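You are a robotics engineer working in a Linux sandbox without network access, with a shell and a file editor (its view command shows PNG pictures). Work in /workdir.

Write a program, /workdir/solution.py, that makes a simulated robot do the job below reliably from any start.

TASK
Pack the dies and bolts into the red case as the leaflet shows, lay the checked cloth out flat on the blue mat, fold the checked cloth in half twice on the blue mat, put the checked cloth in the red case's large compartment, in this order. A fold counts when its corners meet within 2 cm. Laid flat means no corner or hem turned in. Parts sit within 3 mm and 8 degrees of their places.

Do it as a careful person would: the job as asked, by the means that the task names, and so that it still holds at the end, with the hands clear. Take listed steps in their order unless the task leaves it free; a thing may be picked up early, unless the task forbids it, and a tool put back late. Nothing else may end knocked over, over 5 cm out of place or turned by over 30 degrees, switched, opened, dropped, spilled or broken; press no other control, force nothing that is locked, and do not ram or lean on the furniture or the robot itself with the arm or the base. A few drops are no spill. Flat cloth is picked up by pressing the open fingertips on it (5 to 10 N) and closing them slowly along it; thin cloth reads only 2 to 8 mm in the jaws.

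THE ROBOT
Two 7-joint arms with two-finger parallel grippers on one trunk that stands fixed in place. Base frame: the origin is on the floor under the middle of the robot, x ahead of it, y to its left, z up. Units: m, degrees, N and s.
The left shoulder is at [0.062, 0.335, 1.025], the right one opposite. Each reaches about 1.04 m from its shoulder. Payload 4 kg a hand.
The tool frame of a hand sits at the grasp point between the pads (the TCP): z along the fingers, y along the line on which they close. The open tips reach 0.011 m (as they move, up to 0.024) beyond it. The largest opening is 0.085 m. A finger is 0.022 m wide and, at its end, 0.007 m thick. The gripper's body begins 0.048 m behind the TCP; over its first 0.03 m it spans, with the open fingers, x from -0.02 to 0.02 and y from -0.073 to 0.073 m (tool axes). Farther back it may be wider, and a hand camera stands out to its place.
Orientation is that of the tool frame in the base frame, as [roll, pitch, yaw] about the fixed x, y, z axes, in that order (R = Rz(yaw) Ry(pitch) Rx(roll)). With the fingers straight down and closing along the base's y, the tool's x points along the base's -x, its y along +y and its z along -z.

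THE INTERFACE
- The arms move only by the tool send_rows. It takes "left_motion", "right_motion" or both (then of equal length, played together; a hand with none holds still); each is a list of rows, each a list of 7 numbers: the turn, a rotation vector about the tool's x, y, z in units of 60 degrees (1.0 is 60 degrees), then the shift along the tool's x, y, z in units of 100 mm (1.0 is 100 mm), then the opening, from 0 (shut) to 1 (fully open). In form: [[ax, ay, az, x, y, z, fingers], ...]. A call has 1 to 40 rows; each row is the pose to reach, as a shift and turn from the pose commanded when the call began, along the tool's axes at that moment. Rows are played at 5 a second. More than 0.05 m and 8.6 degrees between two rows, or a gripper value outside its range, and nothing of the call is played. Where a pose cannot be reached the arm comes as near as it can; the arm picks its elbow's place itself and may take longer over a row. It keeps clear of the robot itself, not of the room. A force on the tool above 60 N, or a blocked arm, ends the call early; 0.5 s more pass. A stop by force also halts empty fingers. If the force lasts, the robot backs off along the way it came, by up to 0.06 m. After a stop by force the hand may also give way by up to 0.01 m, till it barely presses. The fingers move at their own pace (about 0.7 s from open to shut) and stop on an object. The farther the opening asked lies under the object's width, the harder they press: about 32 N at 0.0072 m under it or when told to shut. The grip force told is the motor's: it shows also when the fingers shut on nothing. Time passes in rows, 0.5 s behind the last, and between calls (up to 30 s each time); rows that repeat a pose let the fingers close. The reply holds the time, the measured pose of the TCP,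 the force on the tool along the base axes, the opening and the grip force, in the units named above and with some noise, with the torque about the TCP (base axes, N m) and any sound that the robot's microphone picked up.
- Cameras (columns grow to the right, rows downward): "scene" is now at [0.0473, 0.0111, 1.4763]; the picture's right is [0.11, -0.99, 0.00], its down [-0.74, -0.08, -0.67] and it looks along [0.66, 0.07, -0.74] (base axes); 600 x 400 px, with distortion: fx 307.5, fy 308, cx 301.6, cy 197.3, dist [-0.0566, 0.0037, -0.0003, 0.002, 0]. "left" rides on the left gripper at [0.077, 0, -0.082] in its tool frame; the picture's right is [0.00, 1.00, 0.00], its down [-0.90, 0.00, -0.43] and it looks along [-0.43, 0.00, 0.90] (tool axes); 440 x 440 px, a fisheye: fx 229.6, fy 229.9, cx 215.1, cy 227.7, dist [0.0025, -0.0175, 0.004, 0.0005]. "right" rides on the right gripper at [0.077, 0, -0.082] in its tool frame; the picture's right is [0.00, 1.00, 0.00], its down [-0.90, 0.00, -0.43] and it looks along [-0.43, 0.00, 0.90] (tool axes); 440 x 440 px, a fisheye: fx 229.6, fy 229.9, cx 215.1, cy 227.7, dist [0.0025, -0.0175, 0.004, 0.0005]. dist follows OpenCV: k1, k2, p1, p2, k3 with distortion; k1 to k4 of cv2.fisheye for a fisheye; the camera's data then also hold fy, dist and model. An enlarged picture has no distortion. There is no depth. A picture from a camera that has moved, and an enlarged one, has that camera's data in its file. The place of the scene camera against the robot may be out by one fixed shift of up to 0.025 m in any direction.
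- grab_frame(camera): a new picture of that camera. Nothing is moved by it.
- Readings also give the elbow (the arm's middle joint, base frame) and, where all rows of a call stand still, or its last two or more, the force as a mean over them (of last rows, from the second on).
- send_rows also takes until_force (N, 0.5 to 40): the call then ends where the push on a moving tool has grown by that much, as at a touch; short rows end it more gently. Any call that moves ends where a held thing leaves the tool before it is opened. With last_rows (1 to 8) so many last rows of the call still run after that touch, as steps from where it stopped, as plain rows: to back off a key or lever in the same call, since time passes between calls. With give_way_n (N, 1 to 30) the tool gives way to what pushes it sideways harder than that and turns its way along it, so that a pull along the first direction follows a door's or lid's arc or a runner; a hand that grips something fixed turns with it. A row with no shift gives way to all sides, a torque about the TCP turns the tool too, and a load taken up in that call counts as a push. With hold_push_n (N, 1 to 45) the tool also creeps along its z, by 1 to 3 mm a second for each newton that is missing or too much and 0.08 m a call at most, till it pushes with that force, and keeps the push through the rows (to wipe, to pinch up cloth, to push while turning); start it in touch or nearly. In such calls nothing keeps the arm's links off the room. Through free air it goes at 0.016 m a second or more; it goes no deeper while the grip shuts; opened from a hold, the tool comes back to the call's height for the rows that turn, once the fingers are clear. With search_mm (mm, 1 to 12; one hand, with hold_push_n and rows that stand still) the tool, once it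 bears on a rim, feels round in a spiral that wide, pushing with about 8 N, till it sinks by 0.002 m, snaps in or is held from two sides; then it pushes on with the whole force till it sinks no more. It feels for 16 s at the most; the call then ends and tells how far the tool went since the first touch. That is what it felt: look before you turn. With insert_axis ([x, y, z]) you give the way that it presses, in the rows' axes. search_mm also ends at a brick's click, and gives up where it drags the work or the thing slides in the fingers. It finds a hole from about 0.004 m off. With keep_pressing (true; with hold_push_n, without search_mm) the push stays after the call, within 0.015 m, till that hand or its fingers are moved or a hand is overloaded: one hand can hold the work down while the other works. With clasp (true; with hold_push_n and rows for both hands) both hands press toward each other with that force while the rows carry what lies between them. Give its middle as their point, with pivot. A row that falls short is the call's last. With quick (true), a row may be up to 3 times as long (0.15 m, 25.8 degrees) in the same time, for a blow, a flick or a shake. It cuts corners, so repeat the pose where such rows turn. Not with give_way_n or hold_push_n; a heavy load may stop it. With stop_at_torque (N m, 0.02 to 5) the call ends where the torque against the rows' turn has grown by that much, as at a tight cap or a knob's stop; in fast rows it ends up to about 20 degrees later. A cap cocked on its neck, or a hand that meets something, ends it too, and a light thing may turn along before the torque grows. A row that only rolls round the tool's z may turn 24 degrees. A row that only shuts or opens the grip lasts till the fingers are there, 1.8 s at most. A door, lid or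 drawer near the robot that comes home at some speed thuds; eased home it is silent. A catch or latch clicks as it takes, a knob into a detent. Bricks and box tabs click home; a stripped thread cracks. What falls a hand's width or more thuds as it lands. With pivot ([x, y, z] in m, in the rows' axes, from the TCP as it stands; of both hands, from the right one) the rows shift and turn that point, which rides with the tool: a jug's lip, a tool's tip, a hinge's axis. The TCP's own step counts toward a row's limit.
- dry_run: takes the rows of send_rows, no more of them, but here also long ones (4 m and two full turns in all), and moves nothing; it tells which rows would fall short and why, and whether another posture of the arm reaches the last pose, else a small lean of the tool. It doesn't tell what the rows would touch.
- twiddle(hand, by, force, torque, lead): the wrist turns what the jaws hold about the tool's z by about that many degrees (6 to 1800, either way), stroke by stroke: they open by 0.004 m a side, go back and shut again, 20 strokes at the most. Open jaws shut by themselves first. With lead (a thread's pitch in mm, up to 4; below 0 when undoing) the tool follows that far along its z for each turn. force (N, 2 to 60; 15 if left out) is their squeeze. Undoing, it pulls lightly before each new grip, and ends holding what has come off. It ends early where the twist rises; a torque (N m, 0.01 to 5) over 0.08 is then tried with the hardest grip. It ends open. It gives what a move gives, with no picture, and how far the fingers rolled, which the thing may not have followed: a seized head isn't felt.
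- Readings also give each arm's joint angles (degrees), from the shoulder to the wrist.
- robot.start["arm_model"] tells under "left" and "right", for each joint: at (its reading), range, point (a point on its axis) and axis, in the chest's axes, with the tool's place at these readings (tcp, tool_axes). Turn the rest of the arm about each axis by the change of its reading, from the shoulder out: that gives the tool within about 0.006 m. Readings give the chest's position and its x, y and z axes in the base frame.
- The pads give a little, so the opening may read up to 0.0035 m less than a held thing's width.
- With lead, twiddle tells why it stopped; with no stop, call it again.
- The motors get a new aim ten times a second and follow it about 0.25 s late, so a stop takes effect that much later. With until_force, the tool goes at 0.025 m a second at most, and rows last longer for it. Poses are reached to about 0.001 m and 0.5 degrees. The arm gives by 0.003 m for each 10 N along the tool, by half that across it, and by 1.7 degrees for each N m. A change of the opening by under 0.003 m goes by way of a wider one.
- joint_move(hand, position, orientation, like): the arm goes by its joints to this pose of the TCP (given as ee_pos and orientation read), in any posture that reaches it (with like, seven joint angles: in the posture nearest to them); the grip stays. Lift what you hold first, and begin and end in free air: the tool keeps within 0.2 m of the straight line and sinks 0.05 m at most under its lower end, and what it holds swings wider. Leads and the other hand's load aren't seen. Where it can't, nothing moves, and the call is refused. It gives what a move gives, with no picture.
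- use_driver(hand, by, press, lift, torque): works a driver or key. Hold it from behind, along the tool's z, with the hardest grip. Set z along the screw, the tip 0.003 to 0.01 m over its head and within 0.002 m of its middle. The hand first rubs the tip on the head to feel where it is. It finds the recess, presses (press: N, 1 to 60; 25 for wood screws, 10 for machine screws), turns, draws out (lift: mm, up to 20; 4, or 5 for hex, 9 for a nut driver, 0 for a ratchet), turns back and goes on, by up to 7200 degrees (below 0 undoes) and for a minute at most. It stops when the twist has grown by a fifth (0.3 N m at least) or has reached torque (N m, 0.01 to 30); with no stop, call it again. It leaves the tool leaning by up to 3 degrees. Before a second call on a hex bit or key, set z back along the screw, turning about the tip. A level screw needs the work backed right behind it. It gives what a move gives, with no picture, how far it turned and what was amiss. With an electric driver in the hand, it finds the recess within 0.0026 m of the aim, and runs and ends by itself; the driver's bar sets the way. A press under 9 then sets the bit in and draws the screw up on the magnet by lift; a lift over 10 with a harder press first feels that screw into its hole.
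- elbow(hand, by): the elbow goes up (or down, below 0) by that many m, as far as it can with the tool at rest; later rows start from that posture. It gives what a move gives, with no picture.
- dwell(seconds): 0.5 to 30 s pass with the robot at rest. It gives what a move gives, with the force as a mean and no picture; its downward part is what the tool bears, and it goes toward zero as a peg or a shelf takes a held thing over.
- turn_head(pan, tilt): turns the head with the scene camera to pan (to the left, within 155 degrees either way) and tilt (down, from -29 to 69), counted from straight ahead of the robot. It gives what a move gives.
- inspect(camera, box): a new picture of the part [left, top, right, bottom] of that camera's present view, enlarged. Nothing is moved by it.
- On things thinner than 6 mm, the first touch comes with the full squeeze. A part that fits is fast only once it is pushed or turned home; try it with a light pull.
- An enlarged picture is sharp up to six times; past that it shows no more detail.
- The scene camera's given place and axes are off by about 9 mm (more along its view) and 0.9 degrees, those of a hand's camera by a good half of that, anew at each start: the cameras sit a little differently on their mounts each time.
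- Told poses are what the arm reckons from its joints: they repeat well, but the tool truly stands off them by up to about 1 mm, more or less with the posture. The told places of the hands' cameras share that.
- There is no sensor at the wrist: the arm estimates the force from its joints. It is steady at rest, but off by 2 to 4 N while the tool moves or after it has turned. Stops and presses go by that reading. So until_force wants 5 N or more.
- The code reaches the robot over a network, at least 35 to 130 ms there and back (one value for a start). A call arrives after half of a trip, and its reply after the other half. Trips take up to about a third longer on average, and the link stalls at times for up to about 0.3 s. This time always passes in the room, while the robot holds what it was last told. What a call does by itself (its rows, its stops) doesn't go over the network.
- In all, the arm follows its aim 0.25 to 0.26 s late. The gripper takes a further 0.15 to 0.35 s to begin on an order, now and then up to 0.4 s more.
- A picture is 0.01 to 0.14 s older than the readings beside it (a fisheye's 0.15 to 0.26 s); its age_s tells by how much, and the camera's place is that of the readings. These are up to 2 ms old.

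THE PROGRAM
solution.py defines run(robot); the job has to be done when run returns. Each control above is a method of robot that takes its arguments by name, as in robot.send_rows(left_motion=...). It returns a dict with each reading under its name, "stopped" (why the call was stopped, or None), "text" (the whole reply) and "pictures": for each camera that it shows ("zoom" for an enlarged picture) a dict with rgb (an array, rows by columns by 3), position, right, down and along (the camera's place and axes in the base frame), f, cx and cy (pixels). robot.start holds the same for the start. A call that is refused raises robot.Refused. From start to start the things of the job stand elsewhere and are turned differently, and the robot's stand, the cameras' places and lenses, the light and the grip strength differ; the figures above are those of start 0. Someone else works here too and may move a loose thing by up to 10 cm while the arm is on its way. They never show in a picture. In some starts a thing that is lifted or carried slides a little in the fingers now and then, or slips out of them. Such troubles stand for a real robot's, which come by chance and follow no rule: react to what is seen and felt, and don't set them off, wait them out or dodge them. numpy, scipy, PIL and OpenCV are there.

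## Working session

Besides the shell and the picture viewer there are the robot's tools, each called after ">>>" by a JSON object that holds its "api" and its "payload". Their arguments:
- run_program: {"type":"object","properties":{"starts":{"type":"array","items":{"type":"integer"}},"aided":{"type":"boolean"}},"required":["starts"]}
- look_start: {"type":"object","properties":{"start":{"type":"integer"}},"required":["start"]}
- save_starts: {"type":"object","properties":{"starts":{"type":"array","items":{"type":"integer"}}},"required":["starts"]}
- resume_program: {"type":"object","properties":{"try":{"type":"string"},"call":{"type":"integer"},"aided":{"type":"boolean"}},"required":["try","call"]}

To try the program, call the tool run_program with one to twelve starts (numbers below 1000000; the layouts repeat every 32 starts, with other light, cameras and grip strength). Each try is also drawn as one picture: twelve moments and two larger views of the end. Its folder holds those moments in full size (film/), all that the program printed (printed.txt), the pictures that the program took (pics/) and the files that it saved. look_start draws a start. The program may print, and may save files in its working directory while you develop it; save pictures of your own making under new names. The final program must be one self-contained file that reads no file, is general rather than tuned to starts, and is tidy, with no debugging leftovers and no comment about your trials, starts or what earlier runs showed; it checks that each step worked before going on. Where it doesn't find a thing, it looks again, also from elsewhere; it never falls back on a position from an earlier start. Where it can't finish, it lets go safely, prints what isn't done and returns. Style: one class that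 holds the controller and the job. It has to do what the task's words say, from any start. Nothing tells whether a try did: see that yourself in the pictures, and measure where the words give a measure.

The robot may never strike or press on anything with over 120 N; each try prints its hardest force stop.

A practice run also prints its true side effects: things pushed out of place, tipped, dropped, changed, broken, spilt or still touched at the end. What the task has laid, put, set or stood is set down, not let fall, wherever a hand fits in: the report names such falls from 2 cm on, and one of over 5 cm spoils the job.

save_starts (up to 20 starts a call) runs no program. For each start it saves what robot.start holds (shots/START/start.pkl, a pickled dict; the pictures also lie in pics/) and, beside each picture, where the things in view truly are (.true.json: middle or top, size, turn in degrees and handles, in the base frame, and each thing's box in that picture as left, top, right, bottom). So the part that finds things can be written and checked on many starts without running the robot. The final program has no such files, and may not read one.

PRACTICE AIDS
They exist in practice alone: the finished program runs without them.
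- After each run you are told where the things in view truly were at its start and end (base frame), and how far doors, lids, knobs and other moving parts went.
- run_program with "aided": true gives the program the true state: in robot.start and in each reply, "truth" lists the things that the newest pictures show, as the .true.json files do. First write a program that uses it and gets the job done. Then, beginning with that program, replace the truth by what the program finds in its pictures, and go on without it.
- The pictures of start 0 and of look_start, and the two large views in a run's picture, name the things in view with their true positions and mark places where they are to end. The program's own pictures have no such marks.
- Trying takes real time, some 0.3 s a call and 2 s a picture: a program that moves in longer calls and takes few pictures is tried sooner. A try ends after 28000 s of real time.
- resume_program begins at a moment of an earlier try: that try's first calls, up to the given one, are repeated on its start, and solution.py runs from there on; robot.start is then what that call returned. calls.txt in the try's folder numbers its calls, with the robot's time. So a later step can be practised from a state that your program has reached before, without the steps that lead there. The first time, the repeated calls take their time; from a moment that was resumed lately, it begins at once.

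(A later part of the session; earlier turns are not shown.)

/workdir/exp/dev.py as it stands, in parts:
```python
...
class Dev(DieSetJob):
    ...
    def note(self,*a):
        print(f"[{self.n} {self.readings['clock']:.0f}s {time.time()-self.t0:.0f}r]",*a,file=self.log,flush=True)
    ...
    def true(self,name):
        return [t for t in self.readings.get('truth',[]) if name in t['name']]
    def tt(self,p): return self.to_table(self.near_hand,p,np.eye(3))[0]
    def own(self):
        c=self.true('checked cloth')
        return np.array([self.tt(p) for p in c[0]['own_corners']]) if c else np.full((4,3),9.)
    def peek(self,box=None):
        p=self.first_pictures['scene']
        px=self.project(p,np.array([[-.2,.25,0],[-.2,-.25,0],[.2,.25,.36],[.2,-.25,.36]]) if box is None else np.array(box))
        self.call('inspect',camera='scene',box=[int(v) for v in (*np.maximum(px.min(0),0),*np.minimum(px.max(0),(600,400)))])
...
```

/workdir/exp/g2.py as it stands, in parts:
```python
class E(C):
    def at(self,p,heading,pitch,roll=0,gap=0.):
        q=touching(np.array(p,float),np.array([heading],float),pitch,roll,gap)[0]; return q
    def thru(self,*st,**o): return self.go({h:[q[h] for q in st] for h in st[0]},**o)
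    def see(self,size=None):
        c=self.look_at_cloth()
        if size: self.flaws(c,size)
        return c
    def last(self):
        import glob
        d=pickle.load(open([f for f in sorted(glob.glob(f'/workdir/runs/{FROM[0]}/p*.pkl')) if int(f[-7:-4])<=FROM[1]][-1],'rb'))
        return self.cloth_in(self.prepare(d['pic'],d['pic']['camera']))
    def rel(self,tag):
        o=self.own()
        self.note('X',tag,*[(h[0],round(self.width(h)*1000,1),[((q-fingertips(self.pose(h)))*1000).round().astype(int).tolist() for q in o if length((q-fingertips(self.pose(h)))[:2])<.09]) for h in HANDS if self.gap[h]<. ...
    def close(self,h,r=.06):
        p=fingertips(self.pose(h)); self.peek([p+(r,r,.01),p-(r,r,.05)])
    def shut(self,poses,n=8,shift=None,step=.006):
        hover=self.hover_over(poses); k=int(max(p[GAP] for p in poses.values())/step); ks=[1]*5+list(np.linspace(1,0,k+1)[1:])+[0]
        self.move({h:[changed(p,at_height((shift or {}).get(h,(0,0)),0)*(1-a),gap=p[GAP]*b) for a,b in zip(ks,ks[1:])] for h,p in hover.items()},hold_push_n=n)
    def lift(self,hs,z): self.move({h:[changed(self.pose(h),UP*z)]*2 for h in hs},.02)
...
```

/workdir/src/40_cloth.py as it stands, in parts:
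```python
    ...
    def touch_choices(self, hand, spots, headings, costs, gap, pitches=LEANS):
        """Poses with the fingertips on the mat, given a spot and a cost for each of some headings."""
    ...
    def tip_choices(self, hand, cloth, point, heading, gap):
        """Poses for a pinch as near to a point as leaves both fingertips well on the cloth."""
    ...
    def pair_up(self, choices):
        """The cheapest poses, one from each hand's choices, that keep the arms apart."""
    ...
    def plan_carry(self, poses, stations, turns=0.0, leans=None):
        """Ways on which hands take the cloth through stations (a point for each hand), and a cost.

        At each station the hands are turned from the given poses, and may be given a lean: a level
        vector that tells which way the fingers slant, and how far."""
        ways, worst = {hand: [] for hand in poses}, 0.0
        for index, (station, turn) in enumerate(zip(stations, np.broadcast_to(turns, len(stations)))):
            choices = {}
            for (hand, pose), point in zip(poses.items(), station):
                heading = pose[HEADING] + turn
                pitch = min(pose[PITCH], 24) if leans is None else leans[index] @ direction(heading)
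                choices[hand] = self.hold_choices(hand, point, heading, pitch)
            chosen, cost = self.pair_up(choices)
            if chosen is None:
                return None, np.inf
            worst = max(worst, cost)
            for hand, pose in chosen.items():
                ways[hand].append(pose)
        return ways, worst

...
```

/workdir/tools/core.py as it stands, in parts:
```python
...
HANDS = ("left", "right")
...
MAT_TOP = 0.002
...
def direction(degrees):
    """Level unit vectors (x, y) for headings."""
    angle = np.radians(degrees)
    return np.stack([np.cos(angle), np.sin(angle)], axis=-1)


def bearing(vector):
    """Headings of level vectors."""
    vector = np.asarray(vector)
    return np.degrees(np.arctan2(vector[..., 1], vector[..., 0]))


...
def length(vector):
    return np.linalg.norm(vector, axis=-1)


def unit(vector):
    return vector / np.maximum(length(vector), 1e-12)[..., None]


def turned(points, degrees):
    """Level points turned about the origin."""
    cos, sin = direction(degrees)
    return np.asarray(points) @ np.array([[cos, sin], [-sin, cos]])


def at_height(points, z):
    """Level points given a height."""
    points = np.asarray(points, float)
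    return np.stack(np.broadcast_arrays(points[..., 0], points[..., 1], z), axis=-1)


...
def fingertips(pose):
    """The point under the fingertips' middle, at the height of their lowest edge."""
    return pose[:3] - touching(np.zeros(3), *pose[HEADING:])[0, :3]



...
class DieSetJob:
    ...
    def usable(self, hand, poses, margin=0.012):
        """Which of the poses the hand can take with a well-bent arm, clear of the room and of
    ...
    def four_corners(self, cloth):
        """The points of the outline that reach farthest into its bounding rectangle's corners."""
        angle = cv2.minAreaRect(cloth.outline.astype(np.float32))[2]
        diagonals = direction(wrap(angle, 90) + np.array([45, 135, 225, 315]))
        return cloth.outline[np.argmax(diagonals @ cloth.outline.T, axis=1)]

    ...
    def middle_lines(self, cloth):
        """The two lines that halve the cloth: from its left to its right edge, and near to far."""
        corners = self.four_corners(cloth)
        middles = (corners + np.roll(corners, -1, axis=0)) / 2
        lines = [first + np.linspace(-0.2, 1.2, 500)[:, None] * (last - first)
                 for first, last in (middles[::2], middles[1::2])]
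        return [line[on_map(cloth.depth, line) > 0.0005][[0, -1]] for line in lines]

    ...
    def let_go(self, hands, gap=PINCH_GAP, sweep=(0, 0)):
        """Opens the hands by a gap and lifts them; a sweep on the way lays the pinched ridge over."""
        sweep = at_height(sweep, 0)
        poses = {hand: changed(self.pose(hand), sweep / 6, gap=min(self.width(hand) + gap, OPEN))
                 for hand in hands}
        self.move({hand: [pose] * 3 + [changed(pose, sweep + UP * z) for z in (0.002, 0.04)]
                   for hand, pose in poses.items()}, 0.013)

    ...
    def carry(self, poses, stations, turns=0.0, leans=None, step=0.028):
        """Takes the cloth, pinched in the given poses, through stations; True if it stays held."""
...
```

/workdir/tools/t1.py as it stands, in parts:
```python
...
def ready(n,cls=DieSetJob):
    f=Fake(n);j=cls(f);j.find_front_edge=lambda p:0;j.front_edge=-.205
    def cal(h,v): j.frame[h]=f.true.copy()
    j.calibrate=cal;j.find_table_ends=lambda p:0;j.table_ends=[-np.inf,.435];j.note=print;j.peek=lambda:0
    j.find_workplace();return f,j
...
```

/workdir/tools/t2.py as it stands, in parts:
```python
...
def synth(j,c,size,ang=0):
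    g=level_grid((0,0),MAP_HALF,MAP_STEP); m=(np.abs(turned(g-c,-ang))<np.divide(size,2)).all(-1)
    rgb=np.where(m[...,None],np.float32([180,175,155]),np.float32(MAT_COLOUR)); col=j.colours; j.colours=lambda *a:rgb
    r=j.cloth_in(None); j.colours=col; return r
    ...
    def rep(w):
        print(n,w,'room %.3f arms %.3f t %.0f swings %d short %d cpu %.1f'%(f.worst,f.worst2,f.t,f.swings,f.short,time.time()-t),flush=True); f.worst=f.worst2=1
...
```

```bash
cd /workdir && cat src/05_helpers.py src/10_arm.py
```

```text
def direction(degrees):
    """Level unit vectors (x, y) for headings."""
    angle = np.radians(degrees)
    return np.stack([np.cos(angle), np.sin(angle)], axis=-1)


def bearing(vector):
    """Headings of level vectors."""
    vector = np.asarray(vector)
    return np.degrees(np.arctan2(vector[..., 1], vector[..., 0]))


def wrap(degrees, period=360.0):
    """Angles brought within half a period of zero."""
    return (degrees + period / 2) % period - period / 2


def length(vector):
    return np.linalg.norm(vector, axis=-1)


def unit(vector):
    return vector / np.maximum(length(vector), 1e-12)[..., None]


def turned(points, degrees):
    """Level points turned about the origin."""
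    cos, sin = direction(degrees)
    return np.asarray(points) @ np.array([[cos, sin], [-sin, cos]])


def at_height(points, z):
    """Level points given a height."""
    points = np.asarray(points, float)
    return np.stack(np.broadcast_arrays(points[..., 0], points[..., 1], z), axis=-1)


def combinations(*values):
    """Every combination of the given values, one to a row."""
    return np.array(list(itertools.product(*values)), float)


def tool_axes(pose):
    """The tool's axes (columns) of a pose, or of rows of poses."""
    angles = np.stack([180 + pose[..., ROLL], -pose[..., PITCH], pose[..., HEADING]], axis=-1)
    return Rotation.from_euler("xyz", angles, degrees=True).as_matrix()


def poses_from(places, rotations, gap):
    """Rows of poses from TCP places and the tool's rotations."""
    roll, pitch, heading = rotations.as_euler("xyz", degrees=True).T
    return np.column_stack([places, heading, -pitch, wrap(roll - 180), np.full(len(places), gap)])


def changed(pose, by=(0, 0, 0), z=None, gap=None):
    """A copy of a pose (or rows of poses): shifted, at another height or with another gap."""
    pose = np.array(pose, float)
    pose[..., :3] += by
    if z is not None:
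        pose[..., Z] = z
    if gap is not None:
        pose[..., GAP] = gap
    return pose


def tip_reach(gap):
    """How far the fingertips stand beyond the TCP: they swing on links as they open."""
    return np.sqrt(0.0572 ** 2 - (gap / 2 - 0.006) ** 2) - 0.0332


def tips_middle(pose):
    return pose[:3] + tool_axes(pose)[:, 2] * tip_reach(pose[GAP])


def sample(image, pixels):
    """Image values at fractional pixels (column, row); NaN outside the image."""
    flat = np.nan_to_num(pixels.reshape(-1, 2), nan=-9).astype(np.float32)
    rows = np.pad(flat, ((0, -len(flat) % 1024), (0, 0))).reshape(-1, 1024, 2)
    values = cv2.remap(image, rows, None, cv2.INTER_LINEAR, borderValue=(np.nan,) * 4)
    depth = image.shape[2:]
    return values.reshape(-1, *depth)[:len(flat)].reshape(pixels.shape[:-1] + depth)


def blueness(rgb):
    return (rgb[..., 2] - rgb[..., 0]) / (rgb[..., 2] + rgb[..., 0] + 12)


def redness(rgb):
    return (rgb[..., 0] - rgb[..., 1]) / (rgb[..., 0] + rgb[..., 1] + 12)


def is_mat(rgb):
    return (blueness(rgb) > 0.16) & (rgb[..., 2] > 1.1 * rgb[..., 1])


def is_steel(rgb):
    return np.abs(blueness(rgb) - 0.05) < 0.09


def disc(radius):
    return cv2.getStructuringElement(cv2.MORPH_ELLIPSE, (2 * radius + 1, 2 * radius + 1))


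def largest_patch(mask):
    """The largest connected part of a mask."""
    labels, count = ndimage.label(mask)
    return labels == 1 + np.argmax(np.bincount(labels.ravel())[1:]) if count else mask > 0


def level_grid(centre, half, step):
    """Level points that cover a rectangle: x grows along the rows' index, y along the columns'."""
    spans = [np.arange(-h, h + step / 2, step) for h in np.broadcast_to(half, 2)]
    return np.stack(np.meshgrid(*spans, indexing="ij"), axis=-1) + np.asarray(centre)[:2]


def on_map(image, points):
    """The values of a map of the mat at level points; zero off the mat."""
    return np.nan_to_num(sample(image, ((points + MAP_HALF) / MAP_STEP)[..., ::-1]))


def touching(points, headings, pitches, rolls, gap):
    """Rows of poses with the fingertips' middle over the points, their lowest edge at that height."""
    poses = np.column_stack(np.broadcast_arrays(0, 0, 0, headings, pitches, rolls, gap)).astype(float)
    axes = tool_axes(poses)
    poses[:, :3] = points - axes[:, :, 2] * tip_reach(gap)
    poses[:, Z] += np.abs(axes[:, 2, :2]) @ (0.01, gap / 2 + 0.007)
    return poses


def fingertips(pose):
    """The point under the fingertips' middle, at the height of their lowest edge."""
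    return pose[:3] - touching(np.zeros(3), *pose[HEADING:])[0, :3]


class DieSetJob:
    """The controller of the two arms, and the job that they do."""

    def __init__(self, robot):
        self.robot = robot
        self.readings = dict(robot.start)
        self.arm_model = robot.start["arm_model"]
        self.gap = dict.fromkeys(HANDS, OPEN)
        # The table frame (x, y, z, heading) in the base frame, as each arm and the head see it.
        self.frame = {name: np.array([0, 0, USUAL_TABLE_HEIGHT, 0]) for name in (*HANDS, "scene")}
        # How each camera truly sits on its mount: a shift and a turn in the camera's own axes.
        self.mount = {name: np.zeros(6) for name in self.frame}
        self.white_balance = dict.fromkeys(self.frame, 1.0)
        # The told place and axes of each hand's camera in its tool frame.
        self.lens = {}
        self.first_pictures = {name: self.prepare(robot.start["pictures"][name], name)
                               for name in self.frame}
        self.table_ends = [-np.inf, np.inf]
        self.front_edge = -MAT_HALF[0]
        self.near_hand, self.far_hand = HANDS
        self.rest = {}
        self.resting_arm = {}
        self.case = None
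        self.loose = []
        self.mirages = []
        self.lost_at = SEARCH_SPOTS[0]
        self.setbacks = 0
        self.packer = None
        self.packed = []
        self.fixtures = np.zeros((0, 2))
        self.heap = np.zeros((0, 2))
        self.lifted_by = []
        self.chance = np.random.default_rng(0)

    # ------------------------------------------------------------------ readings

    def call(self, control, **arguments):
        reply = getattr(self.robot, control)(**arguments)
        self.readings.update(reply)
        return reply

    def to_table(self, name, point, axes):
        """A base-frame point and axes, as told for an arm or camera, in the table frame."""
        turn = Rotation.from_euler("z", -self.frame[name][3], degrees=True).as_matrix()
        return turn @ (np.asarray(point) - self.frame[name][:3]), turn @ axes

    def joints(self, hand):
        return np.array(self.readings[hand + "_joint angles"], float)

    def width(self, hand):
        return self.readings[hand + "_gripper_width"]

    def shoulder(self, hand):
        point = np.add(self.readings["chest position"], self.arm_model[hand]["point"][1])
        return self.to_table(hand, point, np.eye(3))[0]

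    def outward(self, hand, points):
        """The heading from the hand's shoulder to points."""
        return bearing(np.asarray(points)[..., :2] - self.shoulder(hand)[:2])

    def handedness(self, hand):
        """+1 where the arm's first and last joints count to the left, else -1."""
        return np.sign(self.arm_model[hand]["axis"][0][2])

    def pose(self, hand):
        """The hand's measured pose; its heading counts on as the wrist is wound."""
        place = self.to_table(hand, self.readings[hand + "_ee_pos"], np.eye(3))[0]
        roll, pitch, yaw = self.readings[hand + "_orientation"]
        wound = self.outward(hand, place) + 0.5 * self.handedness(hand) * self.joints(hand)[6]
        heading = wound + wrap(yaw - self.frame[hand][3] - wound)
        return np.array([*place, heading, -pitch, wrap(roll - 180), self.gap[hand]])

    def nearest_hand(self, point):
        return min(HANDS, key=lambda hand: length(self.shoulder(hand)[:2] - point[:2]))

    def other(self, hand):
        return HANDS[1 - HANDS.index(hand)]

    # ------------------------------------------------------------------ the arms' model

    def chain(self, hand, joints):
        """For rows of joint angles: the joints' points and axes, the TCP and the tool's axes."""
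        model = self.arm_model[hand]
        shift, turn = self.to_table(hand, self.readings["chest position"], np.eye(3))
        turn = np.tile(turn, (len(joints), 1, 1))
        points, axes = [], []
        for point, axis, angles in zip(np.array(model["point"]), unit(np.array(model["axis"])),
                                       np.radians(joints - model["at"]).T):
            points.append(turn @ point + shift)
            axes.append(turn @ axis)
            turn = turn @ Rotation.from_rotvec(angles[:, None] * axis).as_matrix()
            shift = points[-1] - turn @ point
        return (np.stack(points, 1), np.stack(axes, 1), turn @ model["tcp"] + shift,
                turn @ np.transpose(model["tool_axes"]))

    def follow(self, hand, joints, poses, rounds, swivels=True):
        """Joint angles that reach the poses by the least change, as the arm itself picks them.

        Also tells which of them get there, with some play left in every joint."""
        goal_axes = tool_axes(poses)
        for _ in range(rounds):
            points, axes, tcp, tool = self.chain(hand, joints)
            twist = Rotation.from_matrix(goal_axes @ tool.transpose(0, 2, 1)).as_rotvec()
            error = np.concatenate([poses[..., :3] - tcp, 0.3 * twist], axis=1)
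            effect = np.concatenate([np.cross(axes, tcp[:, None] - points), 0.3 * axes], axis=2)
            effect[:, 2] *= swivels
            square = effect.transpose(0, 2, 1) @ effect + 2e-5 * np.eye(6)
            step = np.degrees(effect @ np.linalg.solve(square, error[..., None]))[..., 0]
            joints = joints + step / np.maximum(1, np.abs(step).max(1, keepdims=True) / 20)
        low, high = np.transpose(self.arm_model[hand]["range"])
        play = np.minimum(joints - low, high - joints).min(1)
        return joints, (length(error) < 0.002) & (play > 6) & (joints[:, 3] > 15)

    def postures(self, hand, poses, swivel=0.0):
        """Elbow-up joint angles for rows of poses, and which poses are within reach."""
        out = self.outward(hand, poses[:, :3] - 0.3 * tool_axes(poses)[:, :, 2])
        sign = self.handedness(hand)
        seeds = np.stack(np.broadcast_arrays(
            sign * (out + self.frame[hand][3]) + 0.6 * swivel, 35.0, swivel, 80.0, -0.6 * swivel,
            60.0, sign * wrap(poses[:, HEADING] - out)), axis=1)
        return self.follow(hand, seeds, poses, 14, swivels=False)

    def hand_balls(self, poses):
        """The middles of the balls that cover a hand, for rows of poses."""
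        x, y, y_by_gap, z, z_by_reach, _ = HAND_BALLS.T
        gap = poses[:, GAP, None]
        local = np.stack(np.broadcast_arrays(x, y + y_by_gap * gap,
                                             z + z_by_reach * tip_reach(gap)), axis=-1)
        return poses[:, None, :3] + local @ tool_axes(poses).transpose(0, 2, 1)

    def arm_balls(self, hand, joints, poses):
        """The middles of the balls that cover the hand, the upper arm and the forearm."""
        points = self.chain(hand, joints)[0]
        upper_arm = np.linspace(points[:, 1], points[:, 3], 5, endpoint=False, axis=1)
        forearm = np.linspace(points[:, 3], points[:, 5], 6, axis=1)
        return np.concatenate([self.hand_balls(poses), upper_arm, forearm], axis=1)

    def room_clearance(self, balls):
        """Room left to walls at the table's ends, to the table, and to the leaflet's stand."""
        x, y, z = np.moveaxis(balls, -1, 0)
        sides = np.minimum(y - self.table_ends[0], self.table_ends[1] - y)
        behind = MAT_HALF[0] + 0.04 + 0.45 * z - x
        return np.minimum((np.minimum(sides, behind) - ARM_RADII).min(-1),
                          (z - ARM_RADII + 0.012)[..., FINGER_BALLS:].min(-1))

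    def arms_clearance(self, balls, others):
        """Room left between two arms, each given by the middles of its balls."""
        radii = ARM_RADII[FINGER_BALLS:]
        gaps = length(balls[..., FINGER_BALLS:, None, :] - others[..., None, FINGER_BALLS:, :])
        return (gaps - radii[:, None] - radii).min((-1, -2))

    def usable(self, hand, poses, margin=0.012):
        """Which of the poses the hand can take with a well-bent arm, clear of the room and of
        the other arm's resting place."""
        joints, reached = self.postures(hand, poses)
        balls = self.arm_balls(hand, joints, poses)
        apart = self.arms_clearance(balls, self.resting_arm[self.other(hand)]) > 0.02
        bent = (joints[:, 3] > 30) & (joints[:, 5] > 12) & (joints[:, 5] < 104)
        unwound = (np.abs(joints[:, 4]) < 100) & (np.abs(joints[:, 6]) < 158)
        return reached & bent & unwound & apart & (self.room_clearance(balls) > margin)

    def sweep(self, hand, joints, path):
        """From each of several postures: the arm's balls along a path, and the least room left."""
        swept, least = [], np.full(len(joints), np.inf)
        for pose in path:
            poses = np.tile(pose, (len(joints), 1))
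            joints, reached = self.follow(hand, joints, poses, 3)
            swept.append(self.arm_balls(hand, joints, poses))
            elbow = np.abs(swept[-1][:, ELBOW_BALL, Y, None] - self.table_ends).min(1)
            room = np.minimum(self.room_clearance(swept[-1]), elbow - ARM_RADII[ELBOW_BALL] - 0.02)
            least = np.minimum(least, np.where(reached, room, -0.1))
        return np.array(swept), least

    def rehearse(self, ways):
        """The postures in which the arms best set out on their ways, and the room they then keep.

        An elbow drifts as its hand moves, so it may have to be swivelled beforehand."""
        paths, swivels = self.paths(ways, 0.045), np.arange(-45.0, 46, 15)
        starts, swept, merits = [], [], []
        for hand in HANDS:
            now = self.pose(hand)
            postures, reached = self.postures(hand, np.tile(now, (len(swivels), 1)), swivels)
            starts.append(np.vstack([self.joints(hand), postures[reached & (hand in ways)]]))
            effort = np.abs(starts[-1] - starts[-1][0]).max(1)
            balls, room = self.sweep(hand, starts[-1], paths.get(hand, [now]))
            swept.append(balls)
            merits.append(np.minimum(room, 0.004) - 2e-5 * effort - 0.002 * (effort > 0))
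        apart = self.arms_clearance(swept[0][:, :, None], swept[1][:, None]).min(0)
        merit = merits[0][:, None] + merits[1] + np.minimum(apart, 0.004)
        best = np.unravel_index(np.argmax(merit), merit.shape)
        return merit[best], {hand: joints[index] for hand, joints, index in zip(HANDS, starts, best) if index}

    # ------------------------------------------------------------------ moving

    def unwound(self, hand, pose, before):
        """The pose with its heading counted the way that the wrist can get there."""
        pose = np.array(pose, float)
        small_turn = abs(wrap(pose[HEADING] - before[HEADING])) < 20
        middle = before[HEADING] if small_turn else self.outward(hand, pose)
        pose[HEADING] = middle + wrap(pose[HEADING] - middle)
        return pose

    def paths(self, ways, step):
        """Cuts each hand's way (a list of poses) into rows, the hands keeping in step."""
        paths = {hand: [self.pose(hand)] for hand in ways}
        for goals in zip(*ways.values()):
            goals = {hand: self.unwound(hand, goal, paths[hand][-1])
                     for hand, goal in zip(ways, goals)}
            moves = np.abs([goal - paths[hand][-1] for hand, goal in goals.items()])
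            turns = np.hypot(moves[:, HEADING] + moves[:, ROLL], moves[:, PITCH])
            count = int(np.ceil(max(length(moves[:, :3]).max() / step, turns.max() / 8, 1) - 1e-6))
            for hand, goal in goals.items():
                rows = np.linspace(paths[hand][-1], goal, count + 1)[1:]
                paths[hand].extend(changed(rows, gap=goal[GAP]))
        return {hand: np.array(path[1:]) for hand, path in paths.items()}

    def move(self, ways, step=0.045, **options):
        """Moves hands straight from pose to pose; returns why they stopped early, or None."""
        while any(map(len, ways.values())):
            paths, motions = self.paths(ways, step), {}
            for hand, path in paths.items():
                now, rows = self.pose(hand), path[:40]
                axes = tool_axes(now)
                turns = Rotation.from_matrix(axes.T @ tool_axes(rows)).as_rotvec(degrees=True)
                motions[hand + "_motion"] = np.column_stack([
                    turns / 60, (rows[:, :3] - now[:3]) @ axes / 0.1,
                    np.clip(rows[:, GAP] / OPEN, 0, 1)]).tolist()
                self.gap[hand] = rows[-1, GAP]
            reply = self.call("send_rows", **motions, **options)
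            emptied = re.search(r"row (\d+) \((\w+).*left the tool", reply["stopped"] or "")
            short = re.search(r"row (\d+):.*?short by ([\d.]+) m", reply["text"])
            # Whoever carries a thing checks the grip afterwards, and a corner cut on the way does
            # no harm: such moves are seen through.
            if emptied:
                self.lost_at = self.pose(emptied[2])[:2]
            elif reply["stopped"]:
                return reply["stopped"]
            elif short and (float(short[2]) > 0.015 or int(short[1]) == len(path)):
                return short[0]
            done = int(emptied[1]) - 1 if emptied else int(short[1]) if short else 40
            ways = {hand: path[done:] for hand, path in paths.items()}
        return None

    def swing_to(self, hand, pose, joints):
        """Takes the arm to a pose by its joints, ending in the given posture."""
        frame = self.frame[hand]
        position = at_height(turned(pose[:2], frame[3]), pose[Z]) + frame[:3]
        orientation = wrap(np.array([180 + pose[ROLL], -pose[PITCH], pose[HEADING] + frame[3]]))
        self.call("joint_move", hand=hand, position=position.tolist(),
                  orientation=orientation.tolist(), like=joints.tolist())

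    def swivel(self, hand, angle):
        """Swings the elbow round; near the table in small steps, which keep the hand in its place."""
        pose, now = self.pose(hand), self.joints(hand)[2]
        count = int(abs(angle - now) / (20 if pose[Z] < 0.12 else 50)) + 1
        for step in np.linspace(now, angle, count + 1)[1:]:
            with contextlib.suppress(self.robot.Refused):
                self.swing_to(hand, pose, self.postures(hand, pose[None], step)[0][0])

    def go(self, *alternatives, step=0.045):
        """Moves hands along the first of some alternative ways that leaves room, or else the best."""
        rehearsed = []
        for ways in alternatives:
            rehearsed.append((*self.rehearse(ways), ways))
            if rehearsed[-1][0] > 0.011:
                break
        _, postures, ways = max(rehearsed, key=lambda result: result[0])
        for hand, joints in postures.items():
            self.swivel(hand, joints[2])
        if stopped := self.move(ways, step):
            raise RuntimeError(f"an arm is held up ({stopped})")

    def travel(self, goals, height=0.11):
        """Takes hands to their goals above the things on the table: together, in turn, or by way
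        of their resting places."""
        def way(hand, manner):
            now, goal = self.pose(hand), goals[hand]
            up, over = (changed(pose, z=max(pose[Z], height)) for pose in (now, goal))
            between = {"straight": [], "first": [over], "last": [up], "round": [self.rest[hand]]}
            return [up, *between[manner], over, goal, goal, goal]

        manners = [("straight",) * 2, ("first", "last"), ("last", "first"), ("round",) * 2]
        self.go(*({hand: way(hand, manner) for hand, manner in zip(goals, both)}
                  for both in manners[:len(goals) ** 2]))
```

```bash
cd /workdir && cat exp/dev.py exp/g0.py exp/g1.py exp/g2.py exp/f2.py exp/x.py b.sh tools/build.py tools/t23.py
```

```text
import os, time, json, pickle, traceback
np.set_printoptions(precision=4, suppress=True, linewidth=200)
class Dev(DieSetJob):
    CAP=1000; REAL=3000
    def __init__(self, robot):
        self.n=0; self.t0=time.time(); self.log=open('log.txt','w'); self.pics=0
        super().__init__(robot); pickle.dump(dict(robot.start),open('start.pkl','wb'))
    def note(self,*a):
        print(f"[{self.n} {self.readings['clock']:.0f}s {time.time()-self.t0:.0f}r]",*a,file=self.log,flush=True)
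    def state(self):
        return {k:v for k,v in self.__dict__.items() if k not in('robot','log','readings','first_pictures','t0','pics','loose','packed')}|dict(mirages=[],loose_=[(x.shape.name,*x[1:]) for x in self.loose],packed_=[SEATS.index(x) for x in self.packed])
    def call(self,control,**kw):
        self.n+=1
        if self.readings['clock']>self.CAP or time.time()-self.t0>self.REAL or os.path.exists('/workdir/STOP'): raise TimeoutError('cap')
        r=super().call(control,**kw)
        if control in('grab_frame','inspect'):
            p=dict(next(iter(r['pictures'].values())),camera=kw['camera'])
            pickle.dump(dict(pic=p,state=self.state(),readings={k:v for k,v in self.readings.items() if k!='pictures'}),open(f'p{self.n:03d}.pkl','wb'))
            self.note(' ',control,kw)
        else:
            hs=[h for h in HANDS if h+'_motion' in kw or kw.get('hand')==h]
            self.note(' ',control,{k:(len(v) if 'motion' in k else v) for k,v in kw.items() if k not in('position','orientation','like','hand')},*[f"{h[0]}{self.pose(h).round(4)} F{r[h+'_ft_force']} w{r[h+'_gripper_width']} g{r[h+'_grasp_force']} e{self.to_table(h,r[h+'_elbow'],np.eye(3))[0].round(2)} j{self.joints(h).round().astype(int).tolist()}" for h in hs],(r['stopped'] or '')[:150],{k:v for k,v in r.items() if not k.startswith(('left_','right_','chest','head')) and 'joints allow' not in k and k not in('stopped','text','clock','truth','pictures')} or '')
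        return r
    def true(self,name):
        return [t for t in self.readings.get('truth',[]) if name in t['name']]
    def tt(self,p): return self.to_table(self.near_hand,p,np.eye(3))[0]
    def own(self):
        c=self.true('checked cloth')
        return np.array([self.tt(p) for p in c[0]['own_corners']]) if c else np.full((4,3),9.)
    def peek(self,box=None):
        p=self.first_pictures['scene']
        px=self.project(p,np.array([[-.2,.25,0],[-.2,-.25,0],[.2,.25,.36],[.2,-.25,.36]]) if box is None else np.array(box))
        self.call('inspect',camera='scene',box=[int(v) for v in (*np.maximum(px.min(0),0),*np.minimum(px.max(0),(600,400)))])
    def look_at_cloth(self,*a,**k):
        c=super().look_at_cloth(*a,**k); t=self.true('checked cloth')
        self.note('CLOTH',c and round(c.area,4),self.own().round(3).tolist(),t and (t[0]['lies_open'],t[0]['top_z']))
        return c
    @classmethod
    def resume(cls,robot,run,upto=9999):
        import glob,re
        if '_' not in run:
            key=lambda d:abs(np.array(pickle.load(open(sorted(glob.glob(d+'/p*.pkl'))[-1],'rb'))['readings']['head pan, tilt'])-robot.start['head pan, tilt']).sum()
            run=min(glob.glob(f'/workdir/runs/{run}_*'),key=key).split('/')[-1]; print(run)
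        s=cls.__new__(cls); d=pickle.load(open([f for f in sorted(glob.glob(f'/workdir/runs/{run}/p*.pkl')) if int(f[-7:-4])<=upto][-1],'rb'))
        s.__dict__.update(d['state']); s.loose=[Sighting({q.shape.name:q.shape for q in SEATS}[x[0]],*x[1:]) for x in d['state'].get('loose_',[])]; s.packed=[SEATS[i] for i in d['state'].get('packed_',[])]; s.robot=robot; s.n=0; s.t0=time.time(); s.log=open('log.txt','w')
        s.readings={**d['readings'],**robot.start}
        st=pickle.load(open(glob.glob(f"/workdir/runs/*_start{run.split('start')[1]}/start.pkl")[0],'rb'))
        now=s.readings; s.readings=st; s.first_pictures={n:s.prepare(st['pictures'][n],n) for n in s.frame}; s.readings=now
        s.gap={h:(s.width(h) if s.readings[h+'_grasp_force']<3 else 0) for h in HANDS}
        return s
class C(Dev):
    """cloth-only practice: the mat is cleared by the truth"""
    def hang(self,tag):
        t=self.true('checked cloth'); self.note('HANG',tag,(self.own()*1000).round().astype(int).tolist(),t and round(t[0]['top_z']-.74,3),[self.width(h) for h in HANDS])
    def flaws(self,c,size):
        f=super().flaws(c,size); self.note('flaw',f.round(4),sum(t.corner for t in c.tips),round(f.max(),4)); return f
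    def pinch(self,*a):
        r=super().pinch(*a); self.hang('pinch'); return r
    def carry(self,*a,**k):
        r=super().carry(*a,**k); self.hang('carry'); return r
    def stroke(self,*a):
        super().stroke(*a); self.hang('stroke')
    def is_stowed(self):
        r=super().is_stowed(); self.note('CLOTH',0,self.own().round(3).tolist(),(0,)); return r
    def clear_mat(self,T):
        P=[self.tt(t['centre']) for t in T if ('die' in t['name'] or 'bolt' in t['name']) and 'case' not in t['name'] and 'centre' in t]
        N=[t['name'] for t in T if ('die' in t['name'] or 'bolt' in t['name']) and 'case' not in t['name'] and 'centre' in t]
        for i,c in enumerate(P):
            if c[1]<.205 and 'die' in N[i]:
                h='left'; G=level_grid((-.125,.31),(.055,.05),.01).reshape(-1,2)
                d=G[np.argmax(length(G[:,None]-np.array(P)[:,:2]).min(1))]; P[i]=np.array([*d,c[2]])
                for pt in range(0,70,5):
                    g=np.array([*c+UP*.015,0,pt,0,.06]); g[0]-=.012*np.sin(np.radians(pt)); g[2]-=.012*(1-np.cos(np.radians(pt))); e=changed(g,P[i]-c)
                    if self.usable(h,np.array([g,e])).all(): break
                self.take_turn(h,g); self.move({h:[changed(g,gap=0)]*2+[changed(g,UP*.06,gap=0),changed(e,UP*.06,gap=0),changed(e,gap=0),changed(e,gap=0),e,e]})
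    def begin(self):
        T=self.robot.start['truth']; self.find_workplace(); self.clear_mat(T); self.readings['truth']=T
        self.find_case(); self.readings['truth']=T
        self.trail_out(self.tt(self.true('checked cloth')[0]['centre'])[:2])
    def unfold(self,c,way):
        o=self.own(); p=o[np.argmax(o[:,2]),:2]; K=self.four_corners(c); p=K[np.argmin(length(K-p))]
        poses=self.handiest({h:self.tip_choices(h,c,p,bearing(K.mean(0)-p),PINCH_GAP) for h in HANDS}); h,=poses
        if self.pinch(poses):
            q=fingertips(poses[h])[:2]; d=way*np.sign((K.mean(0)-q)@way)
            self.carry(poses,[[at_height(q+d*k,z)] for k,z in((.06,.08),(.15,.08),(.21,.008))])
        self.let_go([h])
class E(C):
    REAL=2700; CAP=1500; direct=False; LAST=1500
    def plan_fold(self,ends,end,open_end):
        if open_end is None or not self.direct: return super().plan_fold(ends,end,open_end)
        chord=bearing(ends[0]-ends[1]); turn=wrap(-chord,180)
        M=self.trailing(np.array([-.068,-.07]),-90,.12,.04); M[-1,2]=end[2]
        st=self.abreast(M,chord+turn,length(ends[0]-ends[1])-.03)
        if np.isinf(self.strain([at_height(ends,0),*st])): return np.inf,None,st,turn
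        poses,cost=self.pair_up({h:self.crease_choices(h,e,i,np.array_equal(e,open_end)) for h,e,i in zip(HANDS,ends,(chord+180,chord))})
        if poses: cost+=self.plan_carry(poses,st,turn)[1]
        return cost,poses,st,turn
    def bare_lower_layer(self,edge,inward):
        if self.direct: self.pat(edge+turned((.012,-.12),inward),.002)
        super().bare_lower_layer(edge,inward); self.note('BARED'); self.look_at_cloth()
    def hoist(self,poses,over,goal,turn,span,lean=None):
        r=super().hoist(poses,over,goal,turn,span,lean)
        if lean is None and span<.15: self.peek([goal+(0,.13,.03),goal+(-.05,-.13,-.17)])
        return r
    def clamp(self,c):
        a,b=self.middle_lines(c)[0 if self.direct else 1]; u=unit(b-a); gap=.04; ch={}
        for h in HANDS:
            sg,pt=combinations((1,-1),(0,-12,12,24,36,48)).T
            P=touching(at_height(b-.008*u,.004),bearing(u)+90*sg,pt,8*sg,gap)
            ch[h]=self.cheapest(h,P,np.abs(pt)+.1*np.abs(wrap(P[:,3]-self.outward(h,b)))+500*(h!=self.packer))
        poses=self.handiest(ch); (h,p),=poses.items()
        self.travel({**self.rest,h:p},.09); self.hang('over')
        q=touching(at_height(b-.008*u,.010),p[3:4],p[4],0,0)[0]
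        self.move({h:[changed(p,gap=.028),changed((p+q)/2,gap=.016),q,q]}); self.hang('clamp')
        return h,q,bearing(u)
    def shift(self,c,real):
        h,q,hd=self.clamp(c); self.note('FOLD shift',h,q)
        if self.direct:
            pts=self.in_case(COMPARTMENT+np.outer((.165,.115,.025,-.03,-.045),(0,1)),(.025,.05,.05,.035,.014)) if real else fingertips(q)+np.array([(0,-.03,.035),(0,-.06,.02),(0,-.075,0)]); to=-90
        else:
            pts=np.array([(*q[:2],.16),*self.over_edge(np.array([-.015,0,.012]),.12)]); to=0
            if real: pts[1:]=self.in_case(COMPARTMENT+np.outer((-.12,-.115,-.03,.03,.048),(1,0)),(.16,.125,.06,.035,.014))
        self.carry({h:q},[[p] for p in pts[:2]],[0,wrap(to-hd)])
        if not self.direct: self.peek([pts[1]+(0,.13,.03),pts[1]+(-.05,-.13,-.17)])
        self.carry({h:q},[[p] for p in pts[2:]],wrap(to-hd),step=.025)
        self.let_go([h],.014,.012*direction(to))
        return self.is_stowed() if real else self.look_at_cloth()
def run(robot):
    s=E(robot); v=int(robot.start['pictures']['scene']['f']*10)
    try:
        s.begin()
        for k in range(9):
            try:
                s.direct=(v+k)%3==0; c=s.spread_cloth(); s.note('VAR','direct' if s.direct else 'edge')
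                c=s.fold_twice(c); real=time.time()-s.t0>s.LAST
                if c:
                    c=s.shift(c,real)
                    if real: break
                c=c or s.look_at_cloth()
                if c.area<.03: s.unfold(c,np.eye(2)[0 if s.direct else 1])
            except RuntimeError as e: s.note('TROUBLE',e); s.retreat()
    except Exception: s.note(traceback.format_exc()); print('EXC')
class E(C):
    def at(self,p,heading,pitch,roll=0,gap=0.):
        q=touching(np.array(p,float),np.array([heading],float),pitch,roll,gap)[0]; return q
    def thru(self,*st,**o): return self.go({h:[q[h] for q in st] for h in st[0]},**o)
    def see(self,size=None):
        c=self.look_at_cloth()
        if size: self.flaws(c,size)
        return c
    def last(self):
        import glob
        d=pickle.load(open([f for f in sorted(glob.glob(f'/workdir/runs/{FROM[0]}/p*.pkl')) if int(f[-7:-4])<=FROM[1]][-1],'rb'))
        return self.cloth_in(self.prepare(d['pic'],d['pic']['camera']))
    def rel(self,tag):
        o=self.own()
        self.note('X',tag,*[(h[0],round(self.width(h)*1000,1),[((q-fingertips(self.pose(h)))*1000).round().astype(int).tolist() for q in o if length((q-fingertips(self.pose(h)))[:2])<.09]) for h in HANDS if self.gap[h]<.03])
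    def close(self,h,r=.06):
        p=fingertips(self.pose(h)); self.peek([p+(r,r,.01),p-(r,r,.05)])
    def shut(self,poses,n=8,shift=None,step=.006):
        hover=self.hover_over(poses); k=int(max(p[GAP] for p in poses.values())/step); ks=[1]*5+list(np.linspace(1,0,k+1)[1:])+[0]
        self.move({h:[changed(p,at_height((shift or {}).get(h,(0,0)),0)*(1-a),gap=p[GAP]*b) for a,b in zip(ks,ks[1:])] for h,p in hover.items()},hold_push_n=n)
    def lift(self,hs,z): self.move({h:[changed(self.pose(h),UP*z)]*2 for h in hs},.02)
def run(robot):
    s=E.resume(robot,*FROM); s.CAP=9999
    k=int(open('/workdir/K').read()); open('/workdir/K','w').write(str(k+1))
    try: go(s,k)
    except Exception: s.note(traceback.format_exc()); print('EXC',traceback.format_exc()[-300:])
    for l in open('log.txt'):
        if '] X' in l: print(l.strip().replace(', ',','))
def fold2(s,c,d=(.024,.022),pt=(30,0),gap=(.06,.074),din=(.018,.012),yaw=90):
    K=s.four_corners(c); H=('right','left'); U=(-45,-135); HD=(-45,45)
    P={h:s.at((*(K[i]+direction(u)*dd),MAT_TOP),hd,p,0,g) for h,i,u,hd,dd,p,g in zip(H,(1,0),U,HD,d,pt,gap)}
    s.shut(P); s.lift(HANDS,.01); s.rel('shut')
    A={h:fingertips(s.pose(h)) for h in H}; B={h:at_height(K[i]+direction(u)*dd,0) for h,i,u,dd in zip(H,(2,3),(45,135),din)}
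    st=[{h:s.at((*(A[h]+(B[h]-A[h])*k)[:2],z),hd+sg*yaw*k,p) for h,hd,sg,p in zip(H,HD,(1,-1),pt)} for k,z in((.25,.06),(.5,.105),(.75,.065),(1,.009))]
    s.thru(*st[:2],step=.025); s.peek([[-.15,.15,0],[0,-.15,.15]]); s.thru(*st[2:],step=.025); s.rel('down'); s.peek([[-.15,.03,0],[.02,-.17,.03]])
    s.let_go(HANDS,.02); return s.see((.5,.5))
def stow(s,c,d=.024,pt=18,gap=.07):
    K=s.four_corners(c); h='right'; u=unit(K[0]-K[2])
    s.shut({h:s.at((*(K[2]+u*d),MAT_TOP),bearing(u),pt,0,gap)}); s.lift([h],.01); s.rel('shut')
    s.thru({h:s.at((*(K[2]+u*.1),.21),45,0)},step=.025); s.rel('up'); s.peek([[-.15,.1,0],[0,-.2,.22]]); s.note('X',s.tt(s.true('checked cloth')[0]['centre'])-fingertips(s.pose(h)))
    e=s.in_case(COMPARTMENT-.054)[:2]
    s.thru(*[{h:s.at((*(e+direction(45)*b),z),45,0)} for b,z in((.14,.22),(.14,.175),(.1,.135),(.03,.05),(0,.012))],step=.025)
    s.let_go([h],.02); s.is_stowed()
def gaps(s,tag):
    o=s.own()*1000; s.note('X',tag,o.round().astype(int).tolist(),round(length(o[:,None]-o).max()))
FROM=('032_start111',117)
def go(s,k):
    c=s.last(); K=s.four_corners(c); P={}; V=[((.024,.08,12),(.022,.08,0)),((.023,.07,30),(.023,.07,30)),((.005,.056,-18),(.032,.085,12))][k]; s.note('X',V)
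    for h,i,(d,gap,pitch) in zip(HANDS,(1,2),V):
        u=direction(-45 if h=='left' else 45); P[h]=s.at((*(K[i]+u*d),MAT_TOP),bearing(u),pitch,0,gap)
    s.shut(P); s.lift(HANDS,.05); s.rel('lift')
cd /workdir; python3 tools/build.py exp/dev.py exp/g0.py exp/g2.py exp/f2.py exp/x.py; python3 -m py_compile solution.py
import sys,glob
src=''.join(open(f).read() for f in sorted(glob.glob('/workdir/src/*.py')))
open('/workdir/tools/core.py','w').write(src)
for f in sys.argv[1:]: src+='\n'+open(f).read()
open('/workdir/solution.py','w').write(src)
from t2 import *
for n in (0,24,1,3):
    f,j=ready(n)
    for name,ends,fw in (('left end',[(-.135,.13),(0,.13)],-90),('right end',[(-.135,-.13),(0,-.13)],90),('left end*',[(-.16,.10),(-.028,.10)],-90),('right end*',[(-.16,-.165),(-.028,-.165)],90),('far end',[(.1,.01),(.1,-.122)],180),('near end',[(-.165,.01),(-.165,-.122)],0)):
        ends=np.array(ends); out=[]
        for gap in (.066,0.02):
            best=(np.inf,None)
            for E in (ends,ends[::-1]):
                ch={}
                for h,e,o in zip(HANDS,E,E[::-1]):
                    u=unit(unit(o-e)+direction(fw)); ch[h]=j.touch_choices(h,e+u*.022,(bearing(u),wrap(bearing(u)+180)),0,gap,range(-30,43,6))
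                P,c=j.pair_up(ch)
                if c<best[0]: best=(c,[(p[:2].round(2).tolist(),p[3:5].round().astype(int).tolist()) for p in P.values()])
            out.append('%.0f %s'%best)
        print(n,name,' || '.join(out).replace(', ',',').replace('0.','.'))
```

```bash
cd /workdir && cat tools/t1.py tools/t2.py tools/t21.py tools/ed.py | head -80; cd tools; python3 -c "
from t2 import *
f,j=ready(0); print(j.arm_model['left']['range'])"
```

```text
from fake import *
def ready(n,cls=DieSetJob):
    f=Fake(n);j=cls(f);j.find_front_edge=lambda p:0;j.front_edge=-.205
    def cal(h,v): j.frame[h]=f.true.copy()
    j.calibrate=cal;j.find_table_ends=lambda p:0;j.table_ends=[-np.inf,.435];j.note=print;j.peek=lambda:0
    j.find_workplace();return f,j
if __name__=='__main__':
    f,j=ready(0);t=time.time()
    def rep(): print('room %.3f arms %.3f t %.0f swings %d short %d cpu %.1f'%(f.worst,f.worst2,f.t,f.swings,f.short,time.time()-t))
    h='left'
    for c,turn,sl in(((-.05,.31),0,10),((-.05,.1),0,10),((-.05,.31),45,35),((.14,.28),0,10)):
        c=np.array(c);j.take_turn(h,j.viewpoint(h,c,.15,.3,turn,sl));print(j.pose(h));rep()
    j.pinch({h:j.pinch_choices(h,np.array([.06,.3,0]),0)[0][0]});j.trail(h,-135);rep()
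    j.travel({h: j.viewpoint(h, np.zeros(2), 0.17, 0.36), 'right': j.rest['right']});print(j.pose(h));rep()
    cost,poses,pair=j.plan_pair([Tip(np.array([.13,.13]),-135,90,1),Tip(np.array([-.13,-.13]),45,90,1)],90);print(cost,poses)
    j.pinch(poses);rep();j.lay_out(pair,90);rep()
from t1 import *
import sys
def synth(j,c,size,ang=0):
    g=level_grid((0,0),MAP_HALF,MAP_STEP); m=(np.abs(turned(g-c,-ang))<np.divide(size,2)).all(-1)
    rgb=np.where(m[...,None],np.float32([180,175,155]),np.float32(MAT_COLOUR)); col=j.colours; j.colours=lambda *a:rgb
    r=j.cloth_in(None); j.colours=col; return r
for n in map(int,sys.argv[1:] if __name__=='__main__' else []):
    f,j=ready(n);t=time.time(); j.case=np.array([-.005,-.305,0,0]); j.packer=j.nearest_hand(j.in_case((.09,0)))
    def rep(w):
        print(n,w,'room %.3f arms %.3f t %.0f swings %d short %d cpu %.1f'%(f.worst,f.worst2,f.t,f.swings,f.short,time.time()-t),flush=True); f.worst=f.worst2=1
    S=CLOTH_SIDE; Q=[]
    def look():
        h=j.near_hand; j.take_turn(h,j.viewpoint(h,np.zeros(2),.17,.36,-j.outward(h,np.zeros(2)))); return Q.pop(0)
    j.look_at_cloth=look; j.is_stowed=lambda:True
    rep('start'); j.trail_out(np.array([.14,.28]),np.array([.11,-.1]),-90); rep('aside'); j.trail_out(np.array([.14,.28])); rep('trail')
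    Q.append(synth(j,(0,0),(.2,.2),30)); j.spread_once(look(),.03); rep('spread')
    j.note=lambda *a:print(*a) if a[0]!='CARRY' else 0
    for c,ax in(((0,.02),1),((0,-.02),1),((-.03,0),0),((0,0),0)): Q.append(synth(j,c,(S,S),5)); j.smooth(look(),ax); rep('smooth')
    Q+=[synth(j,(0,.02),(S,S),5),synth(j,(-.068,0),(S/2,S),1),synth(j,(-.068,0),(S/2,S/2),1)]; c=j.fold_twice(look()); rep('fold')
    j.stow_cloth(c); rep('stow'); j.retreat(); rep('end')
# offline kinematics of the experiment class in solution.py
from t2 import *
sys.path.insert(0,'/workdir'); import solution as so
class F(so.E):
    def call(s,c,**k): return so.DieSetJob.call(s,c,**k)
    def hang(s,t): pass
for n in map(int,sys.argv[1:]):
    f,j=ready(n,F);t=time.time(); j.case=np.array([-.005,-.305,0,0]); j.packer=j.nearest_hand(j.in_case((.09,0))); j.peek=lambda *a:0
    def rep(w):
        print(n,w,'room %.3f arms %.3f t %.0f swings %d short %d cpu %.1f'%(f.worst,f.worst2,f.t,f.swings,f.short,time.time()-t),flush=True); f.worst=f.worst2=1
    S=CLOTH_SIDE; Q=[]
    def look():
        h=j.near_hand; j.take_turn(h,j.viewpoint(h,np.zeros(2),.17,.36,-j.outward(h,np.zeros(2)))); return Q.pop(0)
    j.look_at_cloth=look; j.is_stowed=lambda:True; j.note=lambda *a:print(*a) if a[0]=='CARRY' else 0
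    Q.append(synth(j,(0,0),(.2,.2),30)); j.spread_once(look(),.03); rep('spread')
    for j.direct in (0,1):
        q=synth(j,(-.068,0),(S/2,S/2),1); hf=synth(j,(-.068,0),(S/2,S),1)
        Q[:]=[synth(j,(0,.02),(S,S),5),hf,hf,q,q]; c=j.fold_twice(look()); rep('fold')
        j.note=lambda *a:0
        j.shift(c,0); rep('shift'); j.unfold(c,np.eye(2)[1-j.direct]); rep('unfold'); j.shift(c,1); rep('stow')
def sub(f,a,b,new):
    f='/workdir/'+f;s=open(f).read();i=s.index(a);j=s.index(b,i+1) if b else len(s);open(f,'w').write(s[:i]+new+s[j:])
def rep(f,a,new):
    f='/workdir/'+f;s=open(f).read();assert s.count(a)==1,(s.count(a),a);open(f,'w').write(s.replace(a,new))
[[-175.0, 175.0], [-126.0, 126.0], [-175.0, 175.0], [2.0, 145.0], [-175.0, 175.0], [-117.0, 117.0], [-175.0, 175.0]]
```

```bash
cd /workdir/tools && python3 - <<'E'
from ed import *
rep('src/40_cloth.py','''        for index, (station, turn) in enumerate(zip(stations, np.broadcast_to(turns, len(stations)))):
            choices = {}
            for (hand, pose), point in zip(poses.items(), station):
''','''        turns = np.broadcast_to(np.transpose(turns), (len(poses), len(stations))).T
        for index, station in enumerate(stations):
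            choices = {}
            for (hand, pose), point, turn in zip(poses.items(), station, turns[index]):
''')
E
cd ..; python3 tools/build.py; cd tools; cat > t24.py <<'E'
from t2 import *
for n in (0,24,1,3):
    f,j=ready(n)
    for ang in (0,30,-30,90):
        c=synth(j,(-.068,0) if ang==0 else (-.03,-.02),(.132,.265),ang); K=turned(np.array([(1,1),(-1,1),(-1,-1),(1,-1)])*(.066,.132),ang)+c.outline.mean(0)
        out=[]
        for side,(a,b,a2,b2) in (('R',K[[2,3,1,0]]),('L',K[[1,0,2,3]])):
            fw=unit(a2-a); ua=unit(unit(b-a)+fw); ub=unit(unit(a-b)+fw)
            for hs in (HANDS,HANDS[::-1]):
                sk=np.array([0,-10,10]*2); A=j.touch_choices(hs[0],a+ua*.018,bearing(ua)+sk+np.repeat((0,180),3),np.abs(sk),.066,(0,))
                r=[]
                for B in (j.touch_choices(hs[1],b+ub*.018,bearing(ub)+sk+np.repeat((0,180),3),np.abs(sk),.06,range(-24,49,6)),j.touch_choices(hs[1],b+fw*.014+unit(a-b)*.01,bearing(fw)+np.array([0,180]),0,.04),j.tip_choices(hs[1],c,b,bearing(ub),.03)):
                    P,cost=j.pair_up({hs[0]:A,hs[1]:B}); r.append('%.0f'%cost)
                if r!=['inf']*3: out.append(side+hs[0][0]+':'+'/'.join(r))
        print(n,ang,*out)
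E
python3 t24.py
```

```text
0 0 Rr:inf/50/121 Ll:inf/59/110
0 30 Rr:inf/40/106 Lr:33/inf/69
0 -30 Rl:34/inf/69 Rr:inf/inf/124 Ll:inf/44/105
0 90 Ll:inf/inf/97 Lr:36/43/72
24 0 Ll:inf/94/109
24 30 Rl:inf/inf/156 Rr:inf/64/135
24 -30 Rl:34/inf/69 Rr:inf/71/115 Ll:inf/52/104
24 90 Ll:inf/inf/137 Lr:34/inf/71
1 0
1 30
1 -30
1 90
3 0
3 30
3 -30
3 90 Lr:35/inf/72
```

```bash
cd /workdir && cat > exp/f2.py <<'E'
def gaps(s,tag):
    o=s.own()*1000; s.note('X',tag,o.round().astype(int).tolist(),round(length(o[:,None]-o).max()))
def scoopfold(s,c,gap=.052,out=.004,roll=3,short=.022,r1=-36,sweep=.03):
    h='right'; b,a=s.middle_lines(c)[0]; u=unit(b-a); hd=bearing(u)-90
    p=s.at((*(a+u*(gap/2-out)),MAT_TOP),hd,0,roll,gap)
    s.shut({h:p},shift={h:u*gap/2}); s.lift([h],.01); s.rel('shut'); s.close(h,.08)
    A=fingertips(s.pose(h))[:2]; B=b-u*short
    st=[{h:s.at((*(A+(B-A)*k),z),hd,0,r)} for k,z,r in((.2,.06,0),(.5,.09,r1/3),(.8,.06,r1*.8),(1,.012,r1))]
    s.thru(*st[:2],step=.025); s.peek([[-.15,.15,0],[0,-.15,.15]]); s.thru(*st[2:],step=.025); gaps(s,'down'); s.peek([[-.15,-.03,0],[.02,.17,.03]])
    s.let_go([h],.014,u*sweep); c=s.see((.5,.5)); gaps(s,'folded'); return c
def cornerfold(s,c,d=.018,gap=.066):
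    h='right'; K=s.four_corners(c); u=direction(45)
    s.shut({h:s.at((*(K[2]+u*d),MAT_TOP),45,0,0,gap)}); s.lift([h],.01); s.rel('shut')
    A=fingertips(s.pose(h))[:2]; B=K[1]+direction(-45)*.008
    st=[{h:s.at((*(A+(B-A)*k),z),45+60*k,0,-12*k)} for k,z in((.2,.085),(.5,.122),(.8,.09),(1,.01))]
    s.thru(*st[:2],step=.025); s.peek([[-.15,.15,0],[0,-.15,.15]]); s.thru(*st[2:],step=.025); gaps(s,'down')
    s.let_go([h],.02); c=s.see((.5,.5)); gaps(s,'folded'); return c
def stow(s,c,d=.022,gap=.075):
    K=s.four_corners(c); h='right'; u=direction(-45); p=s.at((*(K[1]+u*d),MAT_TOP),-45,0,0,gap)
    if not s.usable(h,p[None])[0]: h='left'
    s.shut({h:p}); s.lift([h],.01); s.rel('shut4')
    s.carry({h:p},[[at_height(K[1]+u*.1,.21)]],step=.025); s.rel('up'); s.peek([[-.15,.15,0],[0,-.1,.22]]); s.note('X',s.tt(s.true('checked cloth')[0]['centre'])-fingertips(s.pose(h)))
    e=np.array([-.13,.06])
    s.carry({h:p},[[at_height(e+u*b,z)] for b,z in((.14,.22),(.14,.175),(.1,.135),(.03,.05),(0,.01))],step=.025)
    s.let_go([h],.02); s.see((.5,.5)); gaps(s,'laid')
E
cat > exp/x.py <<'E'
FROM=('032_start111',117)
def go(s,k):
    c=s.last(); gaps(s,'start')
    c=[scoopfold,cornerfold][k](s,c)
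    stow(s,c)
E
echo 0 > K; sh b.sh
```

```text
(no output)
```

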